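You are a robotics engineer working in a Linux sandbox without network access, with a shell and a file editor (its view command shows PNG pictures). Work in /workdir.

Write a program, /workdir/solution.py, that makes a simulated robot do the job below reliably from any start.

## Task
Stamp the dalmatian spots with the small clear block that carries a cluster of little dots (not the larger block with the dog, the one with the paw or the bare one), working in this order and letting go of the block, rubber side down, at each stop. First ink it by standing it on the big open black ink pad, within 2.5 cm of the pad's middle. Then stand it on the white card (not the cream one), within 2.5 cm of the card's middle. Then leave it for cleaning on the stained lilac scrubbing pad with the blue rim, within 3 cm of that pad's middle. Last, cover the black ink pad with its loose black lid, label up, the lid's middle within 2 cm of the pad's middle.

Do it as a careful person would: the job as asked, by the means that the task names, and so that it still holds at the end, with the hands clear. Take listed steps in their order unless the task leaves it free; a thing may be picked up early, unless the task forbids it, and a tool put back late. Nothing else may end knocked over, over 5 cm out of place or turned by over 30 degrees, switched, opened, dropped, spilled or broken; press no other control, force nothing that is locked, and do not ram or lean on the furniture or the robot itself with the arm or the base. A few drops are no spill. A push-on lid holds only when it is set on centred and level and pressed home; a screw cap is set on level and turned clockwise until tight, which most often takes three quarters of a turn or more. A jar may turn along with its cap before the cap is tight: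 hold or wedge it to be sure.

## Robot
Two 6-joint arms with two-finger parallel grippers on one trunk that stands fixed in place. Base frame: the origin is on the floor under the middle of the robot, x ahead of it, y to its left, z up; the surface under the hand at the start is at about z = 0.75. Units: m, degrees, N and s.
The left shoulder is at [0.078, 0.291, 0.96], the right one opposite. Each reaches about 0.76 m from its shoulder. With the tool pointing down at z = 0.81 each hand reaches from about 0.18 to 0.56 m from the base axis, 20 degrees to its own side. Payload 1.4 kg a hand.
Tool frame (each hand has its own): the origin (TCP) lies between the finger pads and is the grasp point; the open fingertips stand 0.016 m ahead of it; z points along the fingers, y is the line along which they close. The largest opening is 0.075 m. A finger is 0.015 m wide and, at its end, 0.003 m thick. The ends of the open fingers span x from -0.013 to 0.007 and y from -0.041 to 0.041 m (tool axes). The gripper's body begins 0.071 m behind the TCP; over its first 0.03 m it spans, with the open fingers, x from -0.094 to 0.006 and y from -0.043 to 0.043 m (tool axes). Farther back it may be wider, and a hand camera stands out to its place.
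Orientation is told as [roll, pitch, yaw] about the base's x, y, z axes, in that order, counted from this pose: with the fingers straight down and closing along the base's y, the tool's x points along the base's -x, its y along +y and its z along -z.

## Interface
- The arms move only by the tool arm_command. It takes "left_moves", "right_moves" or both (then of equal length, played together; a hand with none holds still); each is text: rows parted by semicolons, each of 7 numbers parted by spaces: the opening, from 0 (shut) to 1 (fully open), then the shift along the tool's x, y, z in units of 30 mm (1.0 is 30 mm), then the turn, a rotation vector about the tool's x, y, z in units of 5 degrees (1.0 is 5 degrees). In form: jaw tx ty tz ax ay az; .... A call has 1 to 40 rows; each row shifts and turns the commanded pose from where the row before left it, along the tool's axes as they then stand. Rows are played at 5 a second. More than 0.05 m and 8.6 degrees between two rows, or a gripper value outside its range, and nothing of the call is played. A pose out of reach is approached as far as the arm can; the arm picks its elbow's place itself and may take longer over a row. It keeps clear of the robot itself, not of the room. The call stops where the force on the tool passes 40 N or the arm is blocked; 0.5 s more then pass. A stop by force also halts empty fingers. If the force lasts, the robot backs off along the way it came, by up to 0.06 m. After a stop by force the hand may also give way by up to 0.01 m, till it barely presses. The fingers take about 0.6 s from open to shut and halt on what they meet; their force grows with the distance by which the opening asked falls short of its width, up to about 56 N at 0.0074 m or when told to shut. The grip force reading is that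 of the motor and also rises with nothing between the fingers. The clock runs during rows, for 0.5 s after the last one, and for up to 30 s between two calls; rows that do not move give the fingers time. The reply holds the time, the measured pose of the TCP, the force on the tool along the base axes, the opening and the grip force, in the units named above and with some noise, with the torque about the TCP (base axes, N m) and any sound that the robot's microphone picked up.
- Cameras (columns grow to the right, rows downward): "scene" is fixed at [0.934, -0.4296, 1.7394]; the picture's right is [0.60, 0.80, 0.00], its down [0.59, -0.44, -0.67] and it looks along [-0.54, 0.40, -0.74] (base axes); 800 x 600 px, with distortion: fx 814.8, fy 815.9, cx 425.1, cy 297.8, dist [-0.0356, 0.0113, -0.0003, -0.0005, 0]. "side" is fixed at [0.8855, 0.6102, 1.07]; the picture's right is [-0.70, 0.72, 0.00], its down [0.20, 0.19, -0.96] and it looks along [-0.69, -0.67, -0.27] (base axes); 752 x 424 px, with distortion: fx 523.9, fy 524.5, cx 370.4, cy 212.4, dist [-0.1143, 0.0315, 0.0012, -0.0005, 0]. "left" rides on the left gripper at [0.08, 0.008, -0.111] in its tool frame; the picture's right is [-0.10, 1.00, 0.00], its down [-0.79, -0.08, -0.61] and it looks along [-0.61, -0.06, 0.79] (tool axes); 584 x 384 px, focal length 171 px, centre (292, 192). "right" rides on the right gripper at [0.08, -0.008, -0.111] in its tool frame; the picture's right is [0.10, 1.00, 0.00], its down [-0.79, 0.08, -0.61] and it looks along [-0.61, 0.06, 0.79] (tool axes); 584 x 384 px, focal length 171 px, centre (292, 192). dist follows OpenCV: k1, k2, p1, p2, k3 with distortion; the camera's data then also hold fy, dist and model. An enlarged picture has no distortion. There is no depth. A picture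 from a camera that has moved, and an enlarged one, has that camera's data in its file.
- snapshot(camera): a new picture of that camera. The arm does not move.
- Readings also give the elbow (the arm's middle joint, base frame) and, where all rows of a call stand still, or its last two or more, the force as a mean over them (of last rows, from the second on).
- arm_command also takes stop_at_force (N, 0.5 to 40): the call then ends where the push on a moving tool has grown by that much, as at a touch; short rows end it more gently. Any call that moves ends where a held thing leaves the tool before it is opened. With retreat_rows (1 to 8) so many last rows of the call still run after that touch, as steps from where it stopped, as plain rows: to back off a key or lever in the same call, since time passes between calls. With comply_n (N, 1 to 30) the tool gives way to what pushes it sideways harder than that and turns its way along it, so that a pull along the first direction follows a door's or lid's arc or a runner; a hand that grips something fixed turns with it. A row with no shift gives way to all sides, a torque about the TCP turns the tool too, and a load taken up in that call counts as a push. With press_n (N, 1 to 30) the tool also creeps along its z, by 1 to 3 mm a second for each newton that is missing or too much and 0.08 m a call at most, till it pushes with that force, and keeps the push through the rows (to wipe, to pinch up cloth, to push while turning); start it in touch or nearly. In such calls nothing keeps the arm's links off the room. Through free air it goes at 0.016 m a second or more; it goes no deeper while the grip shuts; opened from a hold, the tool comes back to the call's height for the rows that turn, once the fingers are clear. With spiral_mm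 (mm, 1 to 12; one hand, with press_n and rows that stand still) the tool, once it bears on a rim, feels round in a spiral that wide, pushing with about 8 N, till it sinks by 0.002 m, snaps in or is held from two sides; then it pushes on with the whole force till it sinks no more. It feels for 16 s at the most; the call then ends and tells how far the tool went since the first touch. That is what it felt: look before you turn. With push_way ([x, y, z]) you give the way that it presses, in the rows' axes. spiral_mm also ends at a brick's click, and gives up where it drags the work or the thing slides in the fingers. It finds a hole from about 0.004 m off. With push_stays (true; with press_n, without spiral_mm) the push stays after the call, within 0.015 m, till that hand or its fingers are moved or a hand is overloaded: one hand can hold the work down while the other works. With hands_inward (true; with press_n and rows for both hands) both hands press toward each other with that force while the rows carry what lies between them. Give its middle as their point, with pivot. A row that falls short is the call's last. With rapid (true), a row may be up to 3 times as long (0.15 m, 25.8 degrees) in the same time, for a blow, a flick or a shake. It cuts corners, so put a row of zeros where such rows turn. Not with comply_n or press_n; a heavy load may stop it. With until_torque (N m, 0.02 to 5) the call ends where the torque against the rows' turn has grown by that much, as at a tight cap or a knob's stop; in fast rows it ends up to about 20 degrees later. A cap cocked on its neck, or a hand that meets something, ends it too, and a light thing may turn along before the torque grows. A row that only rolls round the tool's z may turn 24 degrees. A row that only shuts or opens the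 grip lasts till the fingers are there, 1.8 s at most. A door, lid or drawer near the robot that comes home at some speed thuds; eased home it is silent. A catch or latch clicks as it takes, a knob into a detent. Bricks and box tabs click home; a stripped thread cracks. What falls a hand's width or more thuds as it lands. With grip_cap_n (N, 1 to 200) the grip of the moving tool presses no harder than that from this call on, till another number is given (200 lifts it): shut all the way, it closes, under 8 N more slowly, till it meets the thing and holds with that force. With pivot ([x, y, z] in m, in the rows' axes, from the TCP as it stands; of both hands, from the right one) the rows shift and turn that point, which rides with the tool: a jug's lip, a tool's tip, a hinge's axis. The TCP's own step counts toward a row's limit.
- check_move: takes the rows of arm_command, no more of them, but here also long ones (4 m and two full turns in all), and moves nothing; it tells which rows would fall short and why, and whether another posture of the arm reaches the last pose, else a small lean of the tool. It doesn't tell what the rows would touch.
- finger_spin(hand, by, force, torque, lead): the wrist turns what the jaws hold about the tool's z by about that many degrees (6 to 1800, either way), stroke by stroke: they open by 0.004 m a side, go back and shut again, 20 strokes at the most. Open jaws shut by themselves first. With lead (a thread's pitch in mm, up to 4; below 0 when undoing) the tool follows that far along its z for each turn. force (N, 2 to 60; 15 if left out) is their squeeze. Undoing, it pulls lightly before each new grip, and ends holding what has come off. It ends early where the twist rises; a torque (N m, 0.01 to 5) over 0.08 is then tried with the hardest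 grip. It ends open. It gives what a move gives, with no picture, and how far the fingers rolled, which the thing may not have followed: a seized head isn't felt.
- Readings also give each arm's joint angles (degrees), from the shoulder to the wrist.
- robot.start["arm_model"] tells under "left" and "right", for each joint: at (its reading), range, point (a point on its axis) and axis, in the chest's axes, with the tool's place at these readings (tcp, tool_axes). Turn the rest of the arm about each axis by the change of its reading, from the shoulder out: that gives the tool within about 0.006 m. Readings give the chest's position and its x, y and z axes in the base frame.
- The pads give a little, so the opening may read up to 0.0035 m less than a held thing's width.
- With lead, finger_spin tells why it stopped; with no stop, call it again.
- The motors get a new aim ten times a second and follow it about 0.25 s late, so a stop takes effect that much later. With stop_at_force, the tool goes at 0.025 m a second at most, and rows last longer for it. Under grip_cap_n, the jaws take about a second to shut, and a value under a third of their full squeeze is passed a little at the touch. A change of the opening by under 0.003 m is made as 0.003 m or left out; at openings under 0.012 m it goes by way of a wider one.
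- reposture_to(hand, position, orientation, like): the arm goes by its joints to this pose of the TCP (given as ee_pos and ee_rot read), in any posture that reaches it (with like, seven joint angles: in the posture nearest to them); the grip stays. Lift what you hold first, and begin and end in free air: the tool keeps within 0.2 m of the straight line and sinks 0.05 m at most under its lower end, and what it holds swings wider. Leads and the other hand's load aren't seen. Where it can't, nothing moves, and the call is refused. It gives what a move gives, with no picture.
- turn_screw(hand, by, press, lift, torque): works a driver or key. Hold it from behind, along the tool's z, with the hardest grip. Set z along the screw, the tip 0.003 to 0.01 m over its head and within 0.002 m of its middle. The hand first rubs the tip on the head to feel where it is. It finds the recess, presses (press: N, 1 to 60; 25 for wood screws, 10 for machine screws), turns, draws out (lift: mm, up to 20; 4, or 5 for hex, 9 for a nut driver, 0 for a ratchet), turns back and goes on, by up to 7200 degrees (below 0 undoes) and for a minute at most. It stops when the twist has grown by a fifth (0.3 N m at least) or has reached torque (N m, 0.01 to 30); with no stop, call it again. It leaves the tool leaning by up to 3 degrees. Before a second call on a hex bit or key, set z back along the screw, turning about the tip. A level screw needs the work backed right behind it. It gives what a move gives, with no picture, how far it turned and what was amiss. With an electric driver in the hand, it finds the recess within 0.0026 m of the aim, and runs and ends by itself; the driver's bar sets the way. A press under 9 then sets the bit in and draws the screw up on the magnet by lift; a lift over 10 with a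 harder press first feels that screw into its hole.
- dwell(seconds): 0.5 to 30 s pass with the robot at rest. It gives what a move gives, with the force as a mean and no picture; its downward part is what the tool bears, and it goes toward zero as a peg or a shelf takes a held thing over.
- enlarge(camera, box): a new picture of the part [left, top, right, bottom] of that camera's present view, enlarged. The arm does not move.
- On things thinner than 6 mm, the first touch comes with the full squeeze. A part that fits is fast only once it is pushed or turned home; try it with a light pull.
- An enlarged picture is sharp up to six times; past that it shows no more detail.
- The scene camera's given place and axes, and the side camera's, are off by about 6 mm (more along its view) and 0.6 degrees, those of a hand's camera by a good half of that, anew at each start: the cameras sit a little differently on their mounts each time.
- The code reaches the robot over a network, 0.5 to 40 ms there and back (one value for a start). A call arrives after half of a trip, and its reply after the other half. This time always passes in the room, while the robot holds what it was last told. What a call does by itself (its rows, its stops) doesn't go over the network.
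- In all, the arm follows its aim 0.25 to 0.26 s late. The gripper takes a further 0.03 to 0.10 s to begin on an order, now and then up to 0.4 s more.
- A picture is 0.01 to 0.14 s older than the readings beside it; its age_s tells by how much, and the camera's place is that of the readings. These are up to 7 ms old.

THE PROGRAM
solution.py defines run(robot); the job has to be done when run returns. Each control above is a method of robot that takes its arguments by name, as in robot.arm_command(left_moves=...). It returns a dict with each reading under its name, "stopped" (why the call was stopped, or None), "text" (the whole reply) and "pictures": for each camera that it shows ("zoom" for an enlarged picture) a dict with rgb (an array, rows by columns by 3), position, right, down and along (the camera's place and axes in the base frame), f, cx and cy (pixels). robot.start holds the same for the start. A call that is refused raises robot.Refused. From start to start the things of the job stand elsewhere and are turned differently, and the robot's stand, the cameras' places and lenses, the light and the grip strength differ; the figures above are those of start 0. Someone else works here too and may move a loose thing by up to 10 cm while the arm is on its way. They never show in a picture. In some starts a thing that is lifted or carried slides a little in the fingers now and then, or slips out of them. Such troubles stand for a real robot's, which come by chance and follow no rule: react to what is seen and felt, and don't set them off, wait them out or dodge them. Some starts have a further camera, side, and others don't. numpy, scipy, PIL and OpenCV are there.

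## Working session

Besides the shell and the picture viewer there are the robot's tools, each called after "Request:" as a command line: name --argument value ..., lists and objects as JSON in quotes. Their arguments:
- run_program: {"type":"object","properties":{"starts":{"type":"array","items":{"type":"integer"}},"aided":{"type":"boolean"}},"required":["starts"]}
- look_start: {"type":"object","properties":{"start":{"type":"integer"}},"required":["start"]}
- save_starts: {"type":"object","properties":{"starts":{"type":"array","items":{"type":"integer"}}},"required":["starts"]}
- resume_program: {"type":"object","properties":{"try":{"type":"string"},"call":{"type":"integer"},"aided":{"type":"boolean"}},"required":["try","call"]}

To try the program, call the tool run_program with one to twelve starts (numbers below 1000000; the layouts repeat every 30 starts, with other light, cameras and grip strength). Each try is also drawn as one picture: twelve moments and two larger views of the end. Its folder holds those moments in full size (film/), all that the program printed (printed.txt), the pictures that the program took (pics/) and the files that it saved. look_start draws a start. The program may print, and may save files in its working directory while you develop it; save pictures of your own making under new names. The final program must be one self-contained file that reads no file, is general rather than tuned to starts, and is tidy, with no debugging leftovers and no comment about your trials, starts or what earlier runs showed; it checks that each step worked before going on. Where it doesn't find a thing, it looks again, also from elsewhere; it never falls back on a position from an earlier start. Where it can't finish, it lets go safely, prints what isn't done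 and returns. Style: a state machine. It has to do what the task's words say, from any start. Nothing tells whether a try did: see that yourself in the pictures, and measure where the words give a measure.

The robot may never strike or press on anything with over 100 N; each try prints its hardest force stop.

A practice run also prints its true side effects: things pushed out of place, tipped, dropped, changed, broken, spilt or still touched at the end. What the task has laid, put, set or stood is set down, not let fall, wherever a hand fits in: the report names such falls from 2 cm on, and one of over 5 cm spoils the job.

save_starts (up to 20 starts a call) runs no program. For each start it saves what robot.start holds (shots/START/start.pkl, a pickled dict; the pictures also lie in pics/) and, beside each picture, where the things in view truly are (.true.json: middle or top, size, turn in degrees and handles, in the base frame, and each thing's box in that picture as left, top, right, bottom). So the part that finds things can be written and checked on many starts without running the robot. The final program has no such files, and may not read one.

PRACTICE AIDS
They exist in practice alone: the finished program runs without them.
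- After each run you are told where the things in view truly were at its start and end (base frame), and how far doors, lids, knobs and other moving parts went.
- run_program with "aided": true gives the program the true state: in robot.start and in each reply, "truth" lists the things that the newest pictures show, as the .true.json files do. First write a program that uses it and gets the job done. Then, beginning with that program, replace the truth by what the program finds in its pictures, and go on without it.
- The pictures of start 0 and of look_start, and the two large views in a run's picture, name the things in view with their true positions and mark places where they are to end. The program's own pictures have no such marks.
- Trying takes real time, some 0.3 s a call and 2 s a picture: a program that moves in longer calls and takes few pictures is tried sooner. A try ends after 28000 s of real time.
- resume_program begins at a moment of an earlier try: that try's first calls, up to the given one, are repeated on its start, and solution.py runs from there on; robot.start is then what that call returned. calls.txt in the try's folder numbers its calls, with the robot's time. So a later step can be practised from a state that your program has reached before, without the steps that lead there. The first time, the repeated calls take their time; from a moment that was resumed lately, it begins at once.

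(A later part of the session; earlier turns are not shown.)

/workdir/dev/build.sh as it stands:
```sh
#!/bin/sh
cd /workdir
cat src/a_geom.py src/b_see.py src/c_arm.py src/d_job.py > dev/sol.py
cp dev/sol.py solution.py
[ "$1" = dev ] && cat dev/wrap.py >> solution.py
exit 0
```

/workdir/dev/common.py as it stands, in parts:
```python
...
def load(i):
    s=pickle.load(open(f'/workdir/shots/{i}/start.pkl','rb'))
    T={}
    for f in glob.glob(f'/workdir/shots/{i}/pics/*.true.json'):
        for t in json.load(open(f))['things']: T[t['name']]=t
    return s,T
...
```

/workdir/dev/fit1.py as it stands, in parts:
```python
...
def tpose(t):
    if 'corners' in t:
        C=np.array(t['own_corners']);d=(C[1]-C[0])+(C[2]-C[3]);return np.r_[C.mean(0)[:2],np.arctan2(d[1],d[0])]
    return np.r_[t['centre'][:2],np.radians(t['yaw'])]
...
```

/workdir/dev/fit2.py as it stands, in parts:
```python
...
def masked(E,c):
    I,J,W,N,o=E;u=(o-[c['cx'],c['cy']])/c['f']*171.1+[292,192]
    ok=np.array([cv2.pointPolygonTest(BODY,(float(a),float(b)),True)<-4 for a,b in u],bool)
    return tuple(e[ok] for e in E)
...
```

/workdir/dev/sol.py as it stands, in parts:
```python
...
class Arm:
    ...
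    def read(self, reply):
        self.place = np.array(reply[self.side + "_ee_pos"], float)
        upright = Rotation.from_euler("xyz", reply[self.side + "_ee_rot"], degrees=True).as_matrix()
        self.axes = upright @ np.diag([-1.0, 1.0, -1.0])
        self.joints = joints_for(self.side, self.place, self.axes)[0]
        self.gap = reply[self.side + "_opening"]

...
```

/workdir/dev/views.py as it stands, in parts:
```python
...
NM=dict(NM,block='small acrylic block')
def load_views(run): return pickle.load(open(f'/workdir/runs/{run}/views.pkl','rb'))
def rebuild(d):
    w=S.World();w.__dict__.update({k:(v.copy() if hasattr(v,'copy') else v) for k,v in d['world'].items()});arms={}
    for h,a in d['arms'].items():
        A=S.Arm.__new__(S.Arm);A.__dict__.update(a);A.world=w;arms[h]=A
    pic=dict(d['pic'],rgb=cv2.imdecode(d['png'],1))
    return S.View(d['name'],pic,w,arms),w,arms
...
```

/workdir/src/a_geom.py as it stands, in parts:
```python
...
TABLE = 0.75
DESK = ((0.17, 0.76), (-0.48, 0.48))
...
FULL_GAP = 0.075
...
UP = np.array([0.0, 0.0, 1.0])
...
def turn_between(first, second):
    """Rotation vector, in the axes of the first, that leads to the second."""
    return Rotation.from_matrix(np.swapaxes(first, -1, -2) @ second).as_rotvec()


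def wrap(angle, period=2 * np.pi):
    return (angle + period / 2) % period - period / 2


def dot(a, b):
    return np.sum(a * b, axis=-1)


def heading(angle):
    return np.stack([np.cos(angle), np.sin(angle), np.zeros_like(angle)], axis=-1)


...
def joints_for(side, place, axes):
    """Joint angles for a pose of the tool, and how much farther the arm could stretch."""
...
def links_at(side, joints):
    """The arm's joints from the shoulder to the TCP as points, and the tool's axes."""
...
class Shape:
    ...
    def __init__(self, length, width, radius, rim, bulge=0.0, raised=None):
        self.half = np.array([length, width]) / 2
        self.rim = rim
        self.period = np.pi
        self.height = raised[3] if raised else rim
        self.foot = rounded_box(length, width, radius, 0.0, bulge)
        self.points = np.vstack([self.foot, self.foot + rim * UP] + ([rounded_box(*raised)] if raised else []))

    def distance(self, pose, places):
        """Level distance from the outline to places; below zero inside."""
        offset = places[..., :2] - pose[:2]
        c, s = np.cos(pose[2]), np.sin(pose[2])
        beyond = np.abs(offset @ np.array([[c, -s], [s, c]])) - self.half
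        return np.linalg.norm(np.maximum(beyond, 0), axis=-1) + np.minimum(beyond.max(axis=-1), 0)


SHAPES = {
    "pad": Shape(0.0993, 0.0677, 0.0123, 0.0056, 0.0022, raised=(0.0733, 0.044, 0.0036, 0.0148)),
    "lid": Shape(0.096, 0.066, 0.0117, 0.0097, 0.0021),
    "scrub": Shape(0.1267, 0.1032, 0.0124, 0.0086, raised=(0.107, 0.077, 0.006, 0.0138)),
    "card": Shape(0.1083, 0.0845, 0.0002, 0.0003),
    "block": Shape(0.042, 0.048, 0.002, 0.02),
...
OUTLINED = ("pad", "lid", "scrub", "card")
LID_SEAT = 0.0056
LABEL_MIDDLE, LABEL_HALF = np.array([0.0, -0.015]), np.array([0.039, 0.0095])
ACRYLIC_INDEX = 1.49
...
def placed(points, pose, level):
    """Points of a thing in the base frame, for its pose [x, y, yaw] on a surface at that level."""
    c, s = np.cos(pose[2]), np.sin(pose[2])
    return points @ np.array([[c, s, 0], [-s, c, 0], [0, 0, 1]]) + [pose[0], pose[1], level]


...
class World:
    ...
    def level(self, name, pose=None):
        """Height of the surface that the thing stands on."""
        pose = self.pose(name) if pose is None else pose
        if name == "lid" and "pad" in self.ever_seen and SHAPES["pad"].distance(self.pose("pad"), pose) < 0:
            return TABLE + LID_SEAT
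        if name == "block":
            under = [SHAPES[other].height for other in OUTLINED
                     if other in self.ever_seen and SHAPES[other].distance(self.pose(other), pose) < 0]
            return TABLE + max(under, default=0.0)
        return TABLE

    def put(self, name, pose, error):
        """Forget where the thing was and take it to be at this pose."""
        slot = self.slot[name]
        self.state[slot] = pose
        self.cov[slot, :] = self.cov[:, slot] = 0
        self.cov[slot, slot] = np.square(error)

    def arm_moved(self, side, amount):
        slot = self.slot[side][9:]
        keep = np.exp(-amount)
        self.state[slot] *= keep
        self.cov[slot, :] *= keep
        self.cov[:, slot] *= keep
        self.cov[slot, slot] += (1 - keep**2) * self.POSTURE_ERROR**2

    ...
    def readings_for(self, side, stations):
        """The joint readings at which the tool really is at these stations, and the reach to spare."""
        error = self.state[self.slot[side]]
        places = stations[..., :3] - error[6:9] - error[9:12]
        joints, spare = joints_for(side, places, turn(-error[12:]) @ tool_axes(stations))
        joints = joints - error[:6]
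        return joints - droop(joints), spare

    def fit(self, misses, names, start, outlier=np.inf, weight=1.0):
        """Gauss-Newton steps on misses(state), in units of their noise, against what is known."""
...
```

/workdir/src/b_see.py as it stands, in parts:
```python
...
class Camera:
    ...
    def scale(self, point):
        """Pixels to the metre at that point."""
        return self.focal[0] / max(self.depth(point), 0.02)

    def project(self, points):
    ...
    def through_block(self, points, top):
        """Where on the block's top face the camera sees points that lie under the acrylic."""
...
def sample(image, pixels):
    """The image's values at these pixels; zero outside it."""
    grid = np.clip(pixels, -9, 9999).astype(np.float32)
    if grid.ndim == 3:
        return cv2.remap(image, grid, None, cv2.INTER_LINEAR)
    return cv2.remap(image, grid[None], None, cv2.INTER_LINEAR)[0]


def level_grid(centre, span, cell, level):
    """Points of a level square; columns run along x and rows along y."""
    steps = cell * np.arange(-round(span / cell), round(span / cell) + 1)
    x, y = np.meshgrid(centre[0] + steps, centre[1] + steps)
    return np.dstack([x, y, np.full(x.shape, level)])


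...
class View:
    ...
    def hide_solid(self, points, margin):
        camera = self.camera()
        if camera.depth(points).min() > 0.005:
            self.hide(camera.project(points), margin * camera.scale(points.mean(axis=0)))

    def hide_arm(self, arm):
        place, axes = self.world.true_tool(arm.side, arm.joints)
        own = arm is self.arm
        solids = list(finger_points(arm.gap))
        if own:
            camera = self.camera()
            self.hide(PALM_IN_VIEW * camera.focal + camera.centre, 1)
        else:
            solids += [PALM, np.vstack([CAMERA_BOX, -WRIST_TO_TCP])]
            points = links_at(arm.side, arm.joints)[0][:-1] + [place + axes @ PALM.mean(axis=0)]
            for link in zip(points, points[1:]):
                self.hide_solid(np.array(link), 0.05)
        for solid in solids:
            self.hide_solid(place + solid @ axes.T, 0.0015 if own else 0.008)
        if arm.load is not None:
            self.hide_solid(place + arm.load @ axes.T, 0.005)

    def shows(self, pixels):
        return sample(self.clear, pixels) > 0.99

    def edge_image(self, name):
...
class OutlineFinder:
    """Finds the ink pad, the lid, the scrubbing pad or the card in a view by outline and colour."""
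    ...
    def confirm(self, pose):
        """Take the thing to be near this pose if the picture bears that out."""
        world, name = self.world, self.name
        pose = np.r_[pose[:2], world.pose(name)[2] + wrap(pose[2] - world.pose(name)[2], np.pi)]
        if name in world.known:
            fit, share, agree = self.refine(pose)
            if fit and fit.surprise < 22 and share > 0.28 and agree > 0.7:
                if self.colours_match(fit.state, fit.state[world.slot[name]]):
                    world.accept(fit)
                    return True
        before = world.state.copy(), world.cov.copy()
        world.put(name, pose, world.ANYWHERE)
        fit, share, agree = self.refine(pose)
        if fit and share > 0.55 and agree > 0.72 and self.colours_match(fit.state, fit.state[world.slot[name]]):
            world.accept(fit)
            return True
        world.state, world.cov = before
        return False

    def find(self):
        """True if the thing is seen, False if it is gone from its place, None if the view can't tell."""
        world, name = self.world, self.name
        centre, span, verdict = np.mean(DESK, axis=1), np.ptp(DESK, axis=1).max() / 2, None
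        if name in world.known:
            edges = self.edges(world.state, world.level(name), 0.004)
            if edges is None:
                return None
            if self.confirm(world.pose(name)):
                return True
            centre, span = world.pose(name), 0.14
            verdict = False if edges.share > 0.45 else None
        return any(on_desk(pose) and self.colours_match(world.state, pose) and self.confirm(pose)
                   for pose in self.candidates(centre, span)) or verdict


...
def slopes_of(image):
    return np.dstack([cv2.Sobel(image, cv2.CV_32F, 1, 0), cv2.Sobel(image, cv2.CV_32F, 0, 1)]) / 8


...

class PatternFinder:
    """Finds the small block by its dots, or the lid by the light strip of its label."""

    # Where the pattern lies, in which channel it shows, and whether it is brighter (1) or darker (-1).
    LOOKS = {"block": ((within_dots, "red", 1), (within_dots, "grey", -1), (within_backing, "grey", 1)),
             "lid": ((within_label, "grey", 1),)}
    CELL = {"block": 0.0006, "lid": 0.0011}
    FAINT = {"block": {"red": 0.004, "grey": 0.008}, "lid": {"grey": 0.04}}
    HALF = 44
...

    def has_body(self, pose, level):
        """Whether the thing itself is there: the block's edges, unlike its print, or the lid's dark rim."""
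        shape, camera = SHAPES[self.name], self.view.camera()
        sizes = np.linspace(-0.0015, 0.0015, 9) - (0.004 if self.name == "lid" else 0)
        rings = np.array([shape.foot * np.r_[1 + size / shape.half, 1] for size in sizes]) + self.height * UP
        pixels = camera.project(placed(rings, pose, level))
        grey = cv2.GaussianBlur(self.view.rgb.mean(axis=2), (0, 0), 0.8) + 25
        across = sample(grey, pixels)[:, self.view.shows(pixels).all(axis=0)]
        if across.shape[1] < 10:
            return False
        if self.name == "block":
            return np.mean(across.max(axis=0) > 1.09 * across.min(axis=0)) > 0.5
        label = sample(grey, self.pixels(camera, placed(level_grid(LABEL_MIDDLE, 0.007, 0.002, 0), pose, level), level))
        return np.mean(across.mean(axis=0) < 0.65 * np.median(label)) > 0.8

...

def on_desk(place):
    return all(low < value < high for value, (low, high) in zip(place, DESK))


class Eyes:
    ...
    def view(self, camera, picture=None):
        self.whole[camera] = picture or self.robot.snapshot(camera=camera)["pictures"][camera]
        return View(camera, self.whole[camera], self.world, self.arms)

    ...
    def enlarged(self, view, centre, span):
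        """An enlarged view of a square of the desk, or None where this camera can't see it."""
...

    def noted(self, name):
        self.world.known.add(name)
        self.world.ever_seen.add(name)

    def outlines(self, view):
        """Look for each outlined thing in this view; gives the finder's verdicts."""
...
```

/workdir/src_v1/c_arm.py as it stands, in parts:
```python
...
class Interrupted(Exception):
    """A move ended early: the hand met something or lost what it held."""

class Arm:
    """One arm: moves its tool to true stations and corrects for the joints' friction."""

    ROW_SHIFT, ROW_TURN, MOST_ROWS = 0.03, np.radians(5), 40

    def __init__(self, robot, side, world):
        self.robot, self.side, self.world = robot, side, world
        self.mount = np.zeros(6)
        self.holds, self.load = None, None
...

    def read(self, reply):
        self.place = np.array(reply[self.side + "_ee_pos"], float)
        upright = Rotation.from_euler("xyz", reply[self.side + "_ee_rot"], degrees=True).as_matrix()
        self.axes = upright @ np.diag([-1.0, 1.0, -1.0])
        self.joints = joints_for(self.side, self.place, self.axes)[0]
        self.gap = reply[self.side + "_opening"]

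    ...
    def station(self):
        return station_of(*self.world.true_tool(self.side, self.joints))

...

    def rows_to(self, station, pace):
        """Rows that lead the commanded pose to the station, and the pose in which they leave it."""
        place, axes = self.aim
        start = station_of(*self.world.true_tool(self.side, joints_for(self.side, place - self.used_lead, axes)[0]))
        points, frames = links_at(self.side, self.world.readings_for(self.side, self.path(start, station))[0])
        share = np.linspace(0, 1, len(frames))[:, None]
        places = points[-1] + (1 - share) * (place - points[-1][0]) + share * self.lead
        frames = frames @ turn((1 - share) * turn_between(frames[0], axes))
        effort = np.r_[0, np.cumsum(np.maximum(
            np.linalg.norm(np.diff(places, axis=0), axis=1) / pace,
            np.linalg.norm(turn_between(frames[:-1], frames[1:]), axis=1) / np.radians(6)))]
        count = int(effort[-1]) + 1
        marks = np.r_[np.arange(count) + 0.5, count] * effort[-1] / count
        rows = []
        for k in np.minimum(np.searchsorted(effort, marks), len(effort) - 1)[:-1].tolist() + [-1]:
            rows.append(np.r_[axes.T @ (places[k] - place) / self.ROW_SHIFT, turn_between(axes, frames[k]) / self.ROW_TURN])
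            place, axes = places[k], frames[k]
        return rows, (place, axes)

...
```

View /workdir/view/m0.png

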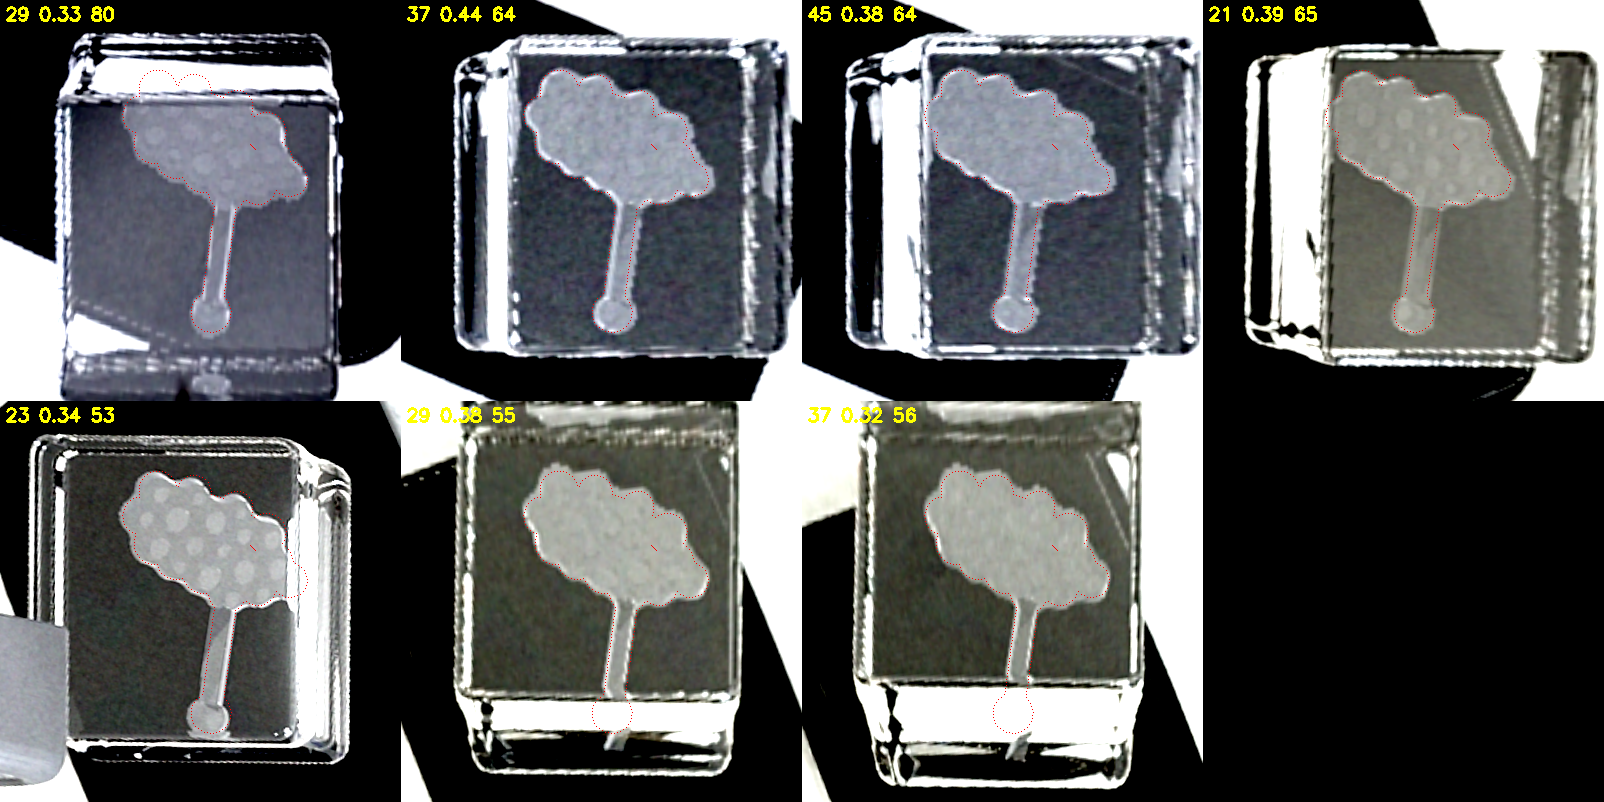

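```bash
cd /workdir && python - <<'E'
s=open('src/b_see.py').read()
s=s.replace("SIG=3\n","")
a=s.index('class PatternFinder:');b=s.index('def on_desk(place):')
new='''# A pattern on a thing: how far points lie within it, and the colour mix in which it is brighter.
Pattern = namedtuple("Pattern", "within mix faint least_likeness")
PATTERNS = {"block": (Pattern(within_dots, np.float32([-1, -1, -1]) / 3, 0.01, 0.55),
                      Pattern(within_dots, np.float32([2, -1, -1]) / 2, 0.004, 0.55),
                      Pattern(within_backing, np.float32([1, 1, 1]) / 3, 0.012, 0.75)),
            "lid": (Pattern(within_label, np.float32([1, 1, 1]) / 3, 0.04, 0.7),)}


class PatternFinder:
    """Finds the small block by its dots, or the lid by the light strip of its label."""

    CELL = {"block": 0.0006, "lid": 0.0012}
    HALF = 42

    def __init__(self, view, name, pattern):
        self.view, self.name, self.pattern, self.world = view, name, pattern, view.world
        self.cell, self.shape = self.CELL[name], SHAPES[name]
        self.own_grid = level_grid((0, 0), self.HALF * self.cell, self.cell, 0)
        self.within = pattern.within(self.own_grid) / self.cell
        self.shade = cv2.GaussianBlur(np.float32(np.clip(self.within + 0.5, 0, 1)), (0, 0), 0.7)

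    def on_top(self, camera, points, level):
        """Where on the thing's top face the pattern over these points of its foot shows."""
        if self.name == "block":
            return camera.through_block(points + 0.0012 * UP, level + self.shape.height)
        return points + self.shape.height * UP

    def flattened(self, grid, level):
        """The picture over a grid at the thing's foot, and what of it is in sight."""
        camera = self.view.camera()
        pixels = camera.project(self.on_top(camera, grid, level))
        blur = np.clip(0.4 * self.cell * camera.scale(grid.mean(axis=(0, 1))), 0.3, 4)
        flat = cv2.GaussianBlur(sample(cv2.GaussianBlur(self.view.rgb, (0, 0), blur), pixels), (0, 0), 0.7)
        return np.log(flat + 25) @ self.pattern.mix, cv2.erode(np.float32(self.view.shows(pixels)), np.ones((5, 5)))

    def matches(self, centre, span, level, yaws):
        """The poses within span of the centre at which most of the pattern's edges are found."""
        half = self.HALF
        grid = level_grid(centre, span + half * self.cell, self.cell, level)
        flat, seen = self.flattened(grid, level)
        field = slopes_of(flat)
        field *= (seen / np.sqrt(dot(field, field) + self.pattern.faint**2))[..., None]
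        best, best_yaw = -1.0, 0.0
        for yaw in yaws:
            warp = cv2.getRotationMatrix2D((half, half), -np.degrees(yaw), 1.0)
            edges = slopes_of(cv2.warpAffine(self.shade, warp, self.shade.shape))
            score = cv2.matchTemplate(field, edges / np.linalg.norm(edges, axis=2).sum(), cv2.TM_CCORR)
            best, best_yaw = np.maximum(score, best), np.where(score > best, yaw, best_yaw)
        rows, cols = np.nonzero((best == ndimage.maximum_filter(best, 21)) & (best > 0.25))
        return [np.r_[grid[rows[k] + half, cols[k] + half, :2], best_yaw[rows[k], cols[k]]]
                for k in np.argsort(-best[rows, cols])[:4]]

    def likeness(self, pose, level):
        """Correlation of the pattern with the picture, where it can show, apart from a gradual glare."""
        grid = placed(self.own_grid, pose, level)
        flat, seen = self.flattened(grid, level)
        on_face = self.shape.distance(pose, self.on_top(self.view.camera(), grid, level)) < -0.002
        near = self.within > -4
        used = near & on_face & (seen > 0)
        if used.sum() < 0.45 * near.sum():
            return 0.0
        values, glare = np.c_[flat[used], self.shade[used]], self.own_grid[used] + UP
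        return np.corrcoef((values - glare @ np.linalg.lstsq(glare, values, rcond=None)[0]).T)[0, 1]

    def has_edges(self, pose, level):
        """Whether the rim of the block's top face shows, which tells the block from its print."""
        rings = [self.shape.foot * np.r_[1 + by / self.shape.half, 1] for by in np.linspace(-0.0015, 0.0015, 9)]
        pixels = self.view.camera().project(placed(np.array(rings), pose, level + self.shape.height))
        grey = cv2.GaussianBlur(self.view.rgb.mean(axis=2), (0, 0), 0.8) + 25
        across = sample(grey, pixels)[:, self.view.shows(pixels).all(axis=0)]
        return np.sum(across.max(axis=0) > 1.09 * across.min(axis=0)) > max(0.5 * across.shape[1], 6)

    def accept(self, pose, level):
        world, slot = self.world, self.world.slot[self.name]
        marks = 0.015 * heading(np.radians([0, 120, 240]))

        def pixels(state, pose):
            camera = self.view.camera(state)
            return camera.project(self.on_top(camera, placed(marks, pose, level), level)).ravel()

        found = pixels(world.state, pose)
        noise = 0.0007 * self.view.camera().scale(np.r_[pose[:2], level])
        before = world.pose(self.name)[2]
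        world.put(self.name, np.r_[pose[:2], before + wrap(pose[2] - before, np.pi)], world.ANYWHERE)
        world.accept(world.fit(lambda state: (pixels(state, state[slot]) - found) / noise,
                               (self.view.name, self.name), world.state))

    def find(self, centre, span, held_at=None):
        """Look within span of the centre; held_at is the level of a thing that is in the hand."""
        first_level = held_at or self.world.level(self.name, centre)
        for rough in self.matches(centre, span, first_level, np.radians(np.arange(0, 360, 6))):
            level = held_at or self.world.level(self.name, rough)
            near = 0.003 + 2 * abs(level - first_level)
            for pose in self.matches(rough, near, level, rough[2] + np.radians(np.arange(-5, 5.1, 1)))[:1]:
                if (on_desk(pose) and self.likeness(pose, level) > self.pattern.least_likeness
                        and (self.name != "block" or self.has_edges(pose, level))):
                    self.accept(pose, level)
                    return True
        return False


'''
s=s[:a]+new+s[b:]
open('src/b_see.py','w').write(s)
s=open('src/a_geom.py').read()
s=s.replace("""        self.period = np.pi
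""","")
open('src/a_geom.py','w').write(s)
E
sh dev/build.sh dev
cat > dev/t_pat.py <<'E'
from views import *
import time
np.set_printoptions(precision=1,suppress=True,linewidth=200)
def scores(v,w,name,c,span,t,held=None):
    o=[]
    for P in S.PATTERNS[name]:
        F=S.PatternFinder(v,name,P);l0=held or w.level(name,c);r=[]
        for rough in F.matches(c,span,l0,np.radians(np.arange(0,360,6))):
            lev=held or w.level(name,rough)
            for p in F.matches(rough,.003+2*abs(lev-l0),lev,rough[2]+np.radians(np.arange(-5,5.1,1)))[:1]:
                e=p-tpose(t);ok=np.hypot(*e[:2])<.008 and abs(S.wrap(e[2],np.pi))<.15
                r.append(f"{F.likeness(p,lev):.2f}"+('*' if ok else '')+('' if name!='block' or F.has_edges(p,lev) else '-'))
        o.append(' '.join(r))
    return ' | '.join(o)
if __name__=='__main__':
  for run in sys.argv[1:]:
    V=load_views(run)
    for k,d in enumerate(V):
        if 'dots' not in d: continue
        v,w,arms=rebuild(d);c,span=d['dots'][:2];name=d.get('thing','block');t=d['truth'].get(NM[name])
        print(run[4:],k,d['name'],d['step'],name,scores(v,w,name,c,span,t,d.get('held')))
E
cd dev && time python t_pat.py 007_start1 007_start6 && python - <<'E'
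from t_pat import *
V=load_views('007_start6')
for k in (5,6,7,8,9,58,59,65):
    d=V[k];d['arms']['right']['load']=None;v,w,arms=rebuild(d);print(k,d['name'],scores(v,w,'lid',w.pose('lid'),.06,d['truth'][NM['lid']]))
E
```

```text
start1 13 scene 0 block 0.25- 0.25- 0.38- 0.28- |  | 0.32- 0.34- 0.38- 0.40-
start1 14 left 0 block 0.26- 0.35- 0.25- 0.25- | 0.28- | 0.47- 0.22- 0.39- 0.19-
start1 15 right 0 block 0.28 0.20- 0.16- 0.23- |  | 0.47- 0.50- 0.56- 0.30-
start1 16 scene 0 block 0.27- 0.26- 0.27- 0.27- |  | 0.49- 0.51- 0.50- 0.49-
start1 17 left 0 block 0.33- 0.27- 0.27- 0.22- | 0.38- 0.26- 0.27- 0.35- | 0.49- 0.46- 0.37- 0.36-
start1 18 right 0 block  | 0.24 0.20- | 0.68- 0.19- 0.19- 0.19-
start1 19 scene 0 block 0.35- 0.25- |  | 0.26- 0.13- 0.34- 0.14-
start1 20 left 0 block 0.00- 0.37- 0.33- 0.00- | 0.00- 0.28- | 0.50- 0.46- 0.55- 0.39-
start1 21 scene 0 block 0.88* 0.40- 0.43- 0.40- | 0.93* 0.55- 0.42- 0.40- | 0.38- 0.34- 0.42- 0.36-
start1 23 right 0 block 0.89* 0.42- 0.45- 0.36- | 0.92* 0.46- 0.40- 0.36- | 0.40- 0.25- 0.28- 0.19-
start1 25 right 0 block 0.86* 0.48 0.16- 0.26- | 0.90* 0.51- 0.40- 0.30- | 0.38- 0.35- 0.29- 0.34-
start1 29 right 0 block 0.29 0.31 0.32 0.25 |  | 0.94* 0.39 0.39- 0.34-
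start1 31 scene 0 block  |  | 0.29
start1 33 left 0 block 0.11 0.10- 0.14 0.30- |  | 0.42- 0.58 0.22- 0.35
start1 35 side 0 block 0.30- 0.31- 0.20- 0.18 | 0.25- 0.19 0.17- | 0.25 0.36*- 0.34- 0.51-
start1 37 left 1 block 0.18- 0.27- 0.23- 0.43- |  | 0.92* 0.45- 0.57 0.36
start1 39 scene 1 block 0.30- 0.26- 0.21 0.17- |  | 0.50- 0.29 0.39- 0.50-
start1 41 right 1 block 0.31- 0.37- 0.37- |  | 0.38 0.34 0.49- 0.47
start1 43 side 1 block 0.19- 0.32- 0.29- 0.16- | 0.36 0.20 0.13- 0.20- | 0.21 0.38- 0.34*- 0.25-
start1 45 left 1 block 0.33- 0.27- 0.22- 0.27 |  | 0.91* 0.48 0.45- 0.18-
start1 49 left 1 block 0.95* 0.52- 0.41- 0.45 |  | 0.26- 0.44- 0.37- 0.32-
start1 51 scene 1 block  |  | 0.36- 0.42- 0.35-
start1 53 right 1 block  |  | 0.33- 0.49- 0.66-
start1 55 side 1 block 0.29 0.28- 0.41- 0.26- | 0.32 0.27- 0.39 | 0.45 0.21- 0.52- 0.29-
start1 57 left 2 block 0.93* 0.51- 0.38- 0.45 |  | 0.48- 0.41- 0.41- 0.37-
start1 59 scene 2 block  |  | 0.45- 0.32- 0.53-
start1 61 right 2 block  |  | 0.36- 0.14- 0.66- 0.44
start1 63 side 2 block 0.27 0.40- 0.28- 0.21- | 0.29 | 0.24- 0.55- 0.48- 0.42-
start1 65 left 2 block 0.91* 0.51- 0.42- 0.45- |  | 0.35- 0.29- 0.17 0.30-
start6 13 scene 0 block 0.90* 0.46- 0.35- 0.35- | 0.93* 0.52- 0.38- 0.47 | 0.49- 0.40- 0.40- 0.40-
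start6 15 right 0 block 0.89* 0.42- 0.38- 0.36- | 0.92* 0.55- 0.41- 0.54- | 0.37- 0.34- 0.25- 0.14-
start6 17 right 0 block 0.88* 0.41- 0.34- 0.43- | 0.91* 0.41- 0.54- 0.52- | 0.35- 0.30- 0.14- 0.25-
start6 21 right 0 block 0.43- 0.25- 0.19- 0.23- |  | 0.85* 0.30 0.22 0.43-
start6 23 scene 0 block 0.28 0.26- 0.24 0.29 |  | 0.93* 0.51 0.40 0.48-
start6 25 left 0 block 0.15- 0.25- 0.46- 0.39 |  | 0.86* 0.39 0.31 0.54
start6 27 side 0 block 0.32- 0.19 0.09- 0.38- |  | 0.24 0.16- 0.27 -0.00
start6 29 left 1 block 0.24 0.41- 0.27- 0.37- |  | 0.93* 0.49 0.22 0.37-
start6 31 scene 1 block 0.27 0.11 0.22 0.26- |  | 0.46- 0.00 0.34- 0.00
start6 33 right 1 block 0.20- 0.00 0.36- 0.09 |  | 0.37 0.51 0.49 0.55-
start6 35 side 1 block 0.23 0.33- 0.20 0.09- |  | 0.24 0.28 0.13- 0.30
start6 37 left 1 block 0.25 0.22- 0.21- 0.40- |  | 0.94* 0.35 0.46- 0.27
start6 41 left 1 block 0.94* 0.38- 0.42- 0.33- |  | 0.53- 0.44- 0.37- 0.40-
start6 43 scene 1 block  |  | 
start6 47 left 2 block 0.95* 0.39- 0.39- 0.41- |  | 0.56- 0.39- 0.20- 0.38-
start6 49 scene 2 block  |  | 
start6 53 left 2 block 0.93* 0.42- 0.38- |  | 0.45- 0.26- 0.21- 0.18-
start6 57 left 2 block 0.79* 0.40 0.24- 0.32- | 0.81* 0.31- | 0.30 0.27- 0.09- 0.46
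5 right 0.92 0.92 0.68 0.56
6 scene 0.89* 0.89 0.84 0.60
7 side 0.90* 0.90 0.83 0.40
8 left 0.92 0.92* 0.65 0.68
9 right 0.93* 0.93 0.63 0.66
58 right 0.91* 0.91 0.71 0.50
59 right 0.90* 0.90 0.65 0.51
65 right 0.94* 0.89 0.72 0.53
real	1m12.796s
user	1m12.632s
sys	0m0.408s
```

```bash
cd /workdir && tail -3 runs/007_start1/calls.txt | cut -c1-400; python - <<'E'
s=open('src/b_see.py').read()
s=s.replace("0.01, 0.55)","0.01, 0.65)").replace("0.004, 0.55)","0.004, 0.65)").replace("0.012, 0.75)","0.012, 0.76)").replace("0.04, 0.7),)}","0.04, 0.75),)}")
a=s.index('    def has_edges(self');b=s.index('    def accept(self, pose, level)')
s=s[:a]+'''    def has_body(self, pose, level):
        """Whether the lid's dark rim shows round the label, or the block's edges, which its print lacks."""
        grey = cv2.GaussianBlur(self.view.rgb.mean(axis=2), (0, 0), 0.8) + 25
        widths = np.linspace(-0.0015, 0.0015, 9) - (0.004 if self.name == "lid" else 0)
        rings = np.array([self.shape.foot * np.r_[1 + width / self.shape.half, 1] for width in widths])
        pixels = self.view.camera().project(placed(rings, pose, level + self.shape.height))
        across = sample(grey, pixels)[:, self.view.shows(pixels).all(axis=0)]
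        if self.name == "block":
            return np.sum(across.max(axis=0) > 1.09 * across.min(axis=0)) > max(0.5 * across.shape[1], 6)
        label = placed(self.own_grid[self.within > 1], pose, level + self.shape.height)
        light = np.median(sample(grey, self.view.camera().project(label)))
        return np.sum(across.min(axis=0) < 0.6 * light) > max(0.85 * across.shape[1], 12)

'''+s[b:]
s=s.replace("""                if (on_desk(pose) and self.likeness(pose, level) > self.pattern.least_likeness
                        and (self.name != "block" or self.has_edges(pose, level))):
""","""                alike = self.likeness(pose, level) > self.pattern.least_likeness
                if alike and on_desk(pose) and self.has_body(pose, level):
""")
s=s.replace("""        found = pixels(world.state, pose)
        noise = 0.0007 * self.view.camera().scale(np.r_[pose[:2], level])
        before = world.pose(self.name)[2]
        world.put(self.name, np.r_[pose[:2], before + wrap(pose[2] - before, np.pi)], world.ANYWHERE)
""","""        pose = world.turned_alike(self.name, pose)
        found = pixels(world.state, pose)
        noise = 0.0007 * self.view.camera().scale(np.r_[pose[:2], level])
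        world.put(self.name, pose, world.ANYWHERE)
""")
s=s.replace("""        pose = np.r_[pose[:2], world.pose(name)[2] + wrap(pose[2] - world.pose(name)[2], np.pi)]
""","""        pose = world.turned_alike(name, pose)
""")
s=s.replace("""        if arm.load is not None:
            self.hide_solid(place + arm.load @ axes.T, 0.005)
""","")
s=s.replace("""    def shows(self, pixels):
        return sample(self.clear, pixels) > 0.99
""","""    def hide_thing(self, name, pose, level):
        self.hide_solid(placed(SHAPES[name].points, pose, level), 0.004)

    def shows(self, pixels):
        return sample(self.clear, pixels) > 0.99

    def shows_from_above(self, points):
        sight = self.camera().place - points.mean(axis=0)
        return sight[2] > 0.5 * np.linalg.norm(sight) and self.shows(self.camera().project(points)).mean() > 0.8

    def bare(self, places):
        \"\"\"For each place, whether the desk round it is in sight and shows no edges.\"\"\"
        grey = np.log(cv2.GaussianBlur(self.rgb.mean(axis=2), (0, 0), 1) + 25)
        around = level_grid((0, 0), 0.055, 0.002, TABLE).reshape(-1, 3)
        pixels = self.camera().project(around + np.c_[places, np.zeros(len(places))][:, None])
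        busy = sample(np.linalg.norm(slopes_of(grey), axis=2), pixels) > 0.035
        seen = self.shows(pixels)
        return (busy & seen).mean(axis=1) < 0.01
""")
s=s.replace("""    def find(self):
        \"\"\"True if the thing is seen, False if it is gone from its place, None if the view can't tell.\"\"\"""","""    def find(self, wanted):
        \"\"\"True if the thing is seen, False if it is gone from its place, None if the view can't tell.\"\"\"""")
s=s.replace("""            if edges is None:
                return None
            if self.confirm(world.pose(name)):
                return True
            centre, span = world.pose(name), 0.14
            verdict = False if edges.share > 0.45 else None
""","""            if edges and self.confirm(world.pose(name)):
                return True
            if not edges and not wanted:
                return None
            centre, span = world.pose(name), 0.14
            verdict = False if edges and edges.share > 0.45 else None
""")
a=s.index('    def noted(self, name):')
s=s[:a]+'''    def outlines(self, view, wanted=None):
        """Look for each outlined thing in this view; gives the finder's verdict on the wanted one."""
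        world, verdicts, on_top = self.world, {}, []
        for arm in self.arms.values():
            if arm.load:
                on_top.append(arm.load.name)
                view.hide_thing(arm.load.name, *arm.load.pose_at(arm.station()))
        for name in PATTERNS:
            if name in world.known and name not in on_top and (name == "block" or world.touching(name)):
                on_top.append(name)
                view.hide_thing(name, world.pose(name), world.level(name))
        for name in sorted(OUTLINED, key=lambda name: name not in world.known):
            if name not in on_top:
                verdicts[name] = OutlineFinder(view, name).find(name == wanted)
                if verdicts[name]:
                    world.seen(name)
        return verdicts.get(wanted)

    def pattern(self, view, name, centre, span, held_at=None):
        """Whether an enlarged picture shows the block's dots or the lid's label within span of the centre."""
        close = self.enlarged(view, centre, span + SHAPES[name].half.max())
        found = close and any(PatternFinder(close, name, pattern).find(centre, span, held_at)
                              for pattern in PATTERNS[name])
        if found:
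            self.world.seen(name)
        return found

    def look(self, cameras, wanted=None):
        """Look through one camera after the other till the wanted thing is seen; verdicts as the finder's."""
        world, verdict = self.world, None
        for camera in cameras:
            view = self.view(camera)
            in_sight = wanted in PATTERNS and view.shows_from_above(
                placed(SHAPES[wanted].points, world.pose(wanted), world.level(wanted)))
            outline = self.outlines(view, wanted)
            if outline or wanted in PATTERNS and self.pattern(self.again(view), wanted, world.pose(wanted), 0.035):
                return True
            if in_sight or outline is False:
                verdict = False
        return verdict

    def again(self, view):
        """The same picture with only the robot masked."""
        return self.view(view.name, view.picture)

    def sweep(self, cameras, name, near, tiles):
        """Go through enlarged pictures of the desk, from the likeliest place outward."""
        centres = [centre for centre in level_grid(near, 0.96, 0.16, TABLE).reshape(-1, 3) if on_desk(centre, 0.07)]
        centres.sort(key=lambda centre: np.linalg.norm(centre[:2] - near[:2]))
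        views = (self.view(camera) for camera in cameras)
        return any(self.pattern(view, name, centre, 0.085) for view in views for centre in centres[:tiles])
'''
s=s.replace("""def on_desk(place):
    return all(low < value < high for value, (low, high) in zip(place, DESK))""","""def on_desk(place, margin=0.0):
    return all(low - margin < value < high + margin for value, (low, high) in zip(place, DESK))""")
open('src/b_see.py','w').write(s)

s=open('src/a_geom.py').read()
s=s.replace("""        if name == "lid" and "pad" in self.ever_seen and SHAPES["pad"].distance(self.pose("pad"), pose) < 0:
            return TABLE + LID_SEAT
""","""        if name == "lid" and "pad" in self.ever_seen and SHAPES["pad"].distance(self.pose("pad"), pose) < 0:
            seated = np.linalg.norm((pose - self.pose("pad"))[:2]) < 0.008
            return TABLE + (LID_SEAT if seated else LID_ASKEW)
""")
s=s.replace("LID_SEAT = 0.0056\n","LID_SEAT, LID_ASKEW = 0.0056, 0.01\n")
s=s.replace("""    def put(self, name, pose, error):""","""    def touching(self, name):
        \"\"\"The known things that this one lies on or against.\"\"\"
        foot = placed(np.vstack([SHAPES[name].foot, np.zeros(3)]), self.pose(name), TABLE)
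        return [other for other in self.known - {name} if SHAPES[other].distance(self.pose(other), foot).min() < 0.002]

    def turned_alike(self, name, pose):
        \"\"\"The pose, or its half turn if that is nearer to how the thing was turned.\"\"\"
        before = self.pose(name)[2]
        return np.r_[pose[:2], before + wrap(pose[2] - before, np.pi)]

    def seen(self, name):
        self.known.add(name)
        self.ever_seen.add(name)

    def lose(self, name, pose):
        self.known.discard(name)
        self.put(name, pose, self.ANYWHERE)

    def loosen(self, name):
        \"\"\"Allow for a thing having been nudged.\"\"\"
        self.cov[self.slot[name], self.slot[name]] += np.square([0.003, 0.003, 0.03])

    def put(self, name, pose, error):""")
open('src/a_geom.py','w').write(s)

s=open('src/c_arm.py').read()
a=s.index('class Arm:');b=s.index('    def read(self, reply):')
s=s[:a]+'''class Load:
    """A thing in a hand, and how it lies against the hand's station."""

    def __init__(self, name, pose, level, station):
        self.name = name
        self.offset = placed(np.r_[pose[:2] - station[:2], 0], (0, 0, -station[3]), level - station[2])
        self.yaw = pose[2] - station[3]

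    def pose_at(self, station):
        x, y, level = placed(self.offset, station[[0, 1, 3]], station[2])
        return np.r_[x, y, station[3] + self.yaw], level

    def station_for(self, place, level, yaw, tilt):
        """The station that brings the thing to this place with its sides square to the yaw."""
        yaw = yaw - wrap(self.yaw, np.pi / 2)
        return np.r_[np.r_[place, level] - placed(self.offset, (0, 0, yaw), 0), yaw, tilt]


class Arm:
    """One arm: moves its tool to true stations and corrects for the joints' friction."""

    ROW_SHIFT, ROW_TURN, MOST_ROWS = 0.03, np.radians(5), 40
    # How far the command has to lead each joint before friction lets it go.
    STICKING = np.radians([0.15, 0.65, 0.45, 0.4, 0.25, 0.25])

    def __init__(self, robot, side, world):
        self.robot, self.side, self.world = robot, side, world
        self.mount = np.zeros(6)
        self.load = None
        self.jaw = 1.0
        self.read(robot.start)
        self.aim = self.place, self.axes

'''+s[b:]
a=s.index('    def rows_to(self')
s=s[:a]+'''    def lag(self):
        return joints_for(self.side, *self.aim)[0] - self.joints

    def play(self, poses, **options):
        """Lead the commanded pose through these poses, a row each."""
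        for first in range(0, len(poses), self.MOST_ROWS):
            steps = [self.aim, *poses[first:first + self.MOST_ROWS]]
            rows = [(self.jaw, *(axes.T @ (to_place - place) / self.ROW_SHIFT), *turn_between(axes, to_axes) / self.ROW_TURN)
                    for (place, axes), (to_place, to_axes) in zip(steps, steps[1:])]
            text = "; ".join(" ".join(f"{value:.5f}" for value in row) for row in rows)
            place, axes = self.place, self.axes
            reply = self.robot.arm_command(**{self.side + "_moves": text}, **options)
            self.read(reply)
            self.world.arm_moved(self.side, np.linalg.norm(self.place - place) / 0.25
                                 + np.linalg.norm(turn_between(axes, self.axes)) / 1.5)
            self.aim = (self.place, self.axes) if reply["stopped"] else steps[-1]
            if reply["stopped"]:
                raise Interrupted(reply["stopped"])

    def follow(self, path, pace):
        """Command these joint angles one after the other, in even rows no longer than pace."""
        path = np.vstack([self.joints + self.lag(), path])
        points, frames = links_at(self.side, path)
        effort = np.r_[0, np.cumsum(np.maximum(
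            np.linalg.norm(np.diff(points[-1], axis=0), axis=1) / pace,
            np.linalg.norm(turn_between(frames[:-1], frames[1:]), axis=1) / np.radians(6)))]
        count = int(effort[-1]) + 1
        marks = np.r_[np.arange(count) + 0.5, count, count] * effort[-1] / count
        points, frames = links_at(self.side, np.stack([np.interp(marks, effort, joint) for joint in path.T], axis=1))
        self.play(list(zip(points[-1], frames)))

    def move(self, station, pace=0.02):
        """Go to the station, with each joint's command ahead by what it sticks."""
        path = self.world.readings_for(self.side, self.path(self.station(), station))[0]
        path += (self.joints - path[0]) * np.linspace(1, 0, len(path))[:, None]
        pull = np.clip(np.gradient(path, axis=0) * len(path) / np.radians(0.5), -1, 1)
        self.follow(path + pull * self.STICKING + (1 - np.abs(pull)) * self.lag(), pace)

    def correct(self, station):
        """Lead the command on by what the joints fall short of the station."""
        short, lag = self.world.readings_for(self.side, station)[0] - self.joints, self.lag()
        reverses = (short * lag < 0) & (np.abs(short) > np.radians(0.12))
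        lag = np.where(reverses, 0.5 * np.sign(short) * self.STICKING, lag) + 0.85 * short
        self.follow(self.joints + np.clip(lag, -3 * self.STICKING, 3 * self.STICKING), 0.012)

    def settle(self, station, level, upright, tries=6):
        """Go to the station and correct till the tool is that near, level and upright; gives what is left."""
        self.move(station, 0.012)
        for _ in range(tries):
            short = station[:3] - self.station()[:3]
            if np.linalg.norm(short[:2]) < level and abs(short[2]) < upright:
                break
            self.correct(station)
        return station[:3] - self.station()[:3]

    def relax(self):
        """Stop pressing: command the pose that the tool has."""
        self.follow(self.joints, 0.012)

    def set_gap(self, gap, **options):
        self.jaw = float(np.clip(gap / FULL_GAP, 0, 1))
        self.play([self.aim] * 5, **options)
'''
open('src/c_arm.py','w').write(s)
E
```

```text
118 96.2 s arm_command
119 97.6 s arm_command
120 100.6 s arm_command
```

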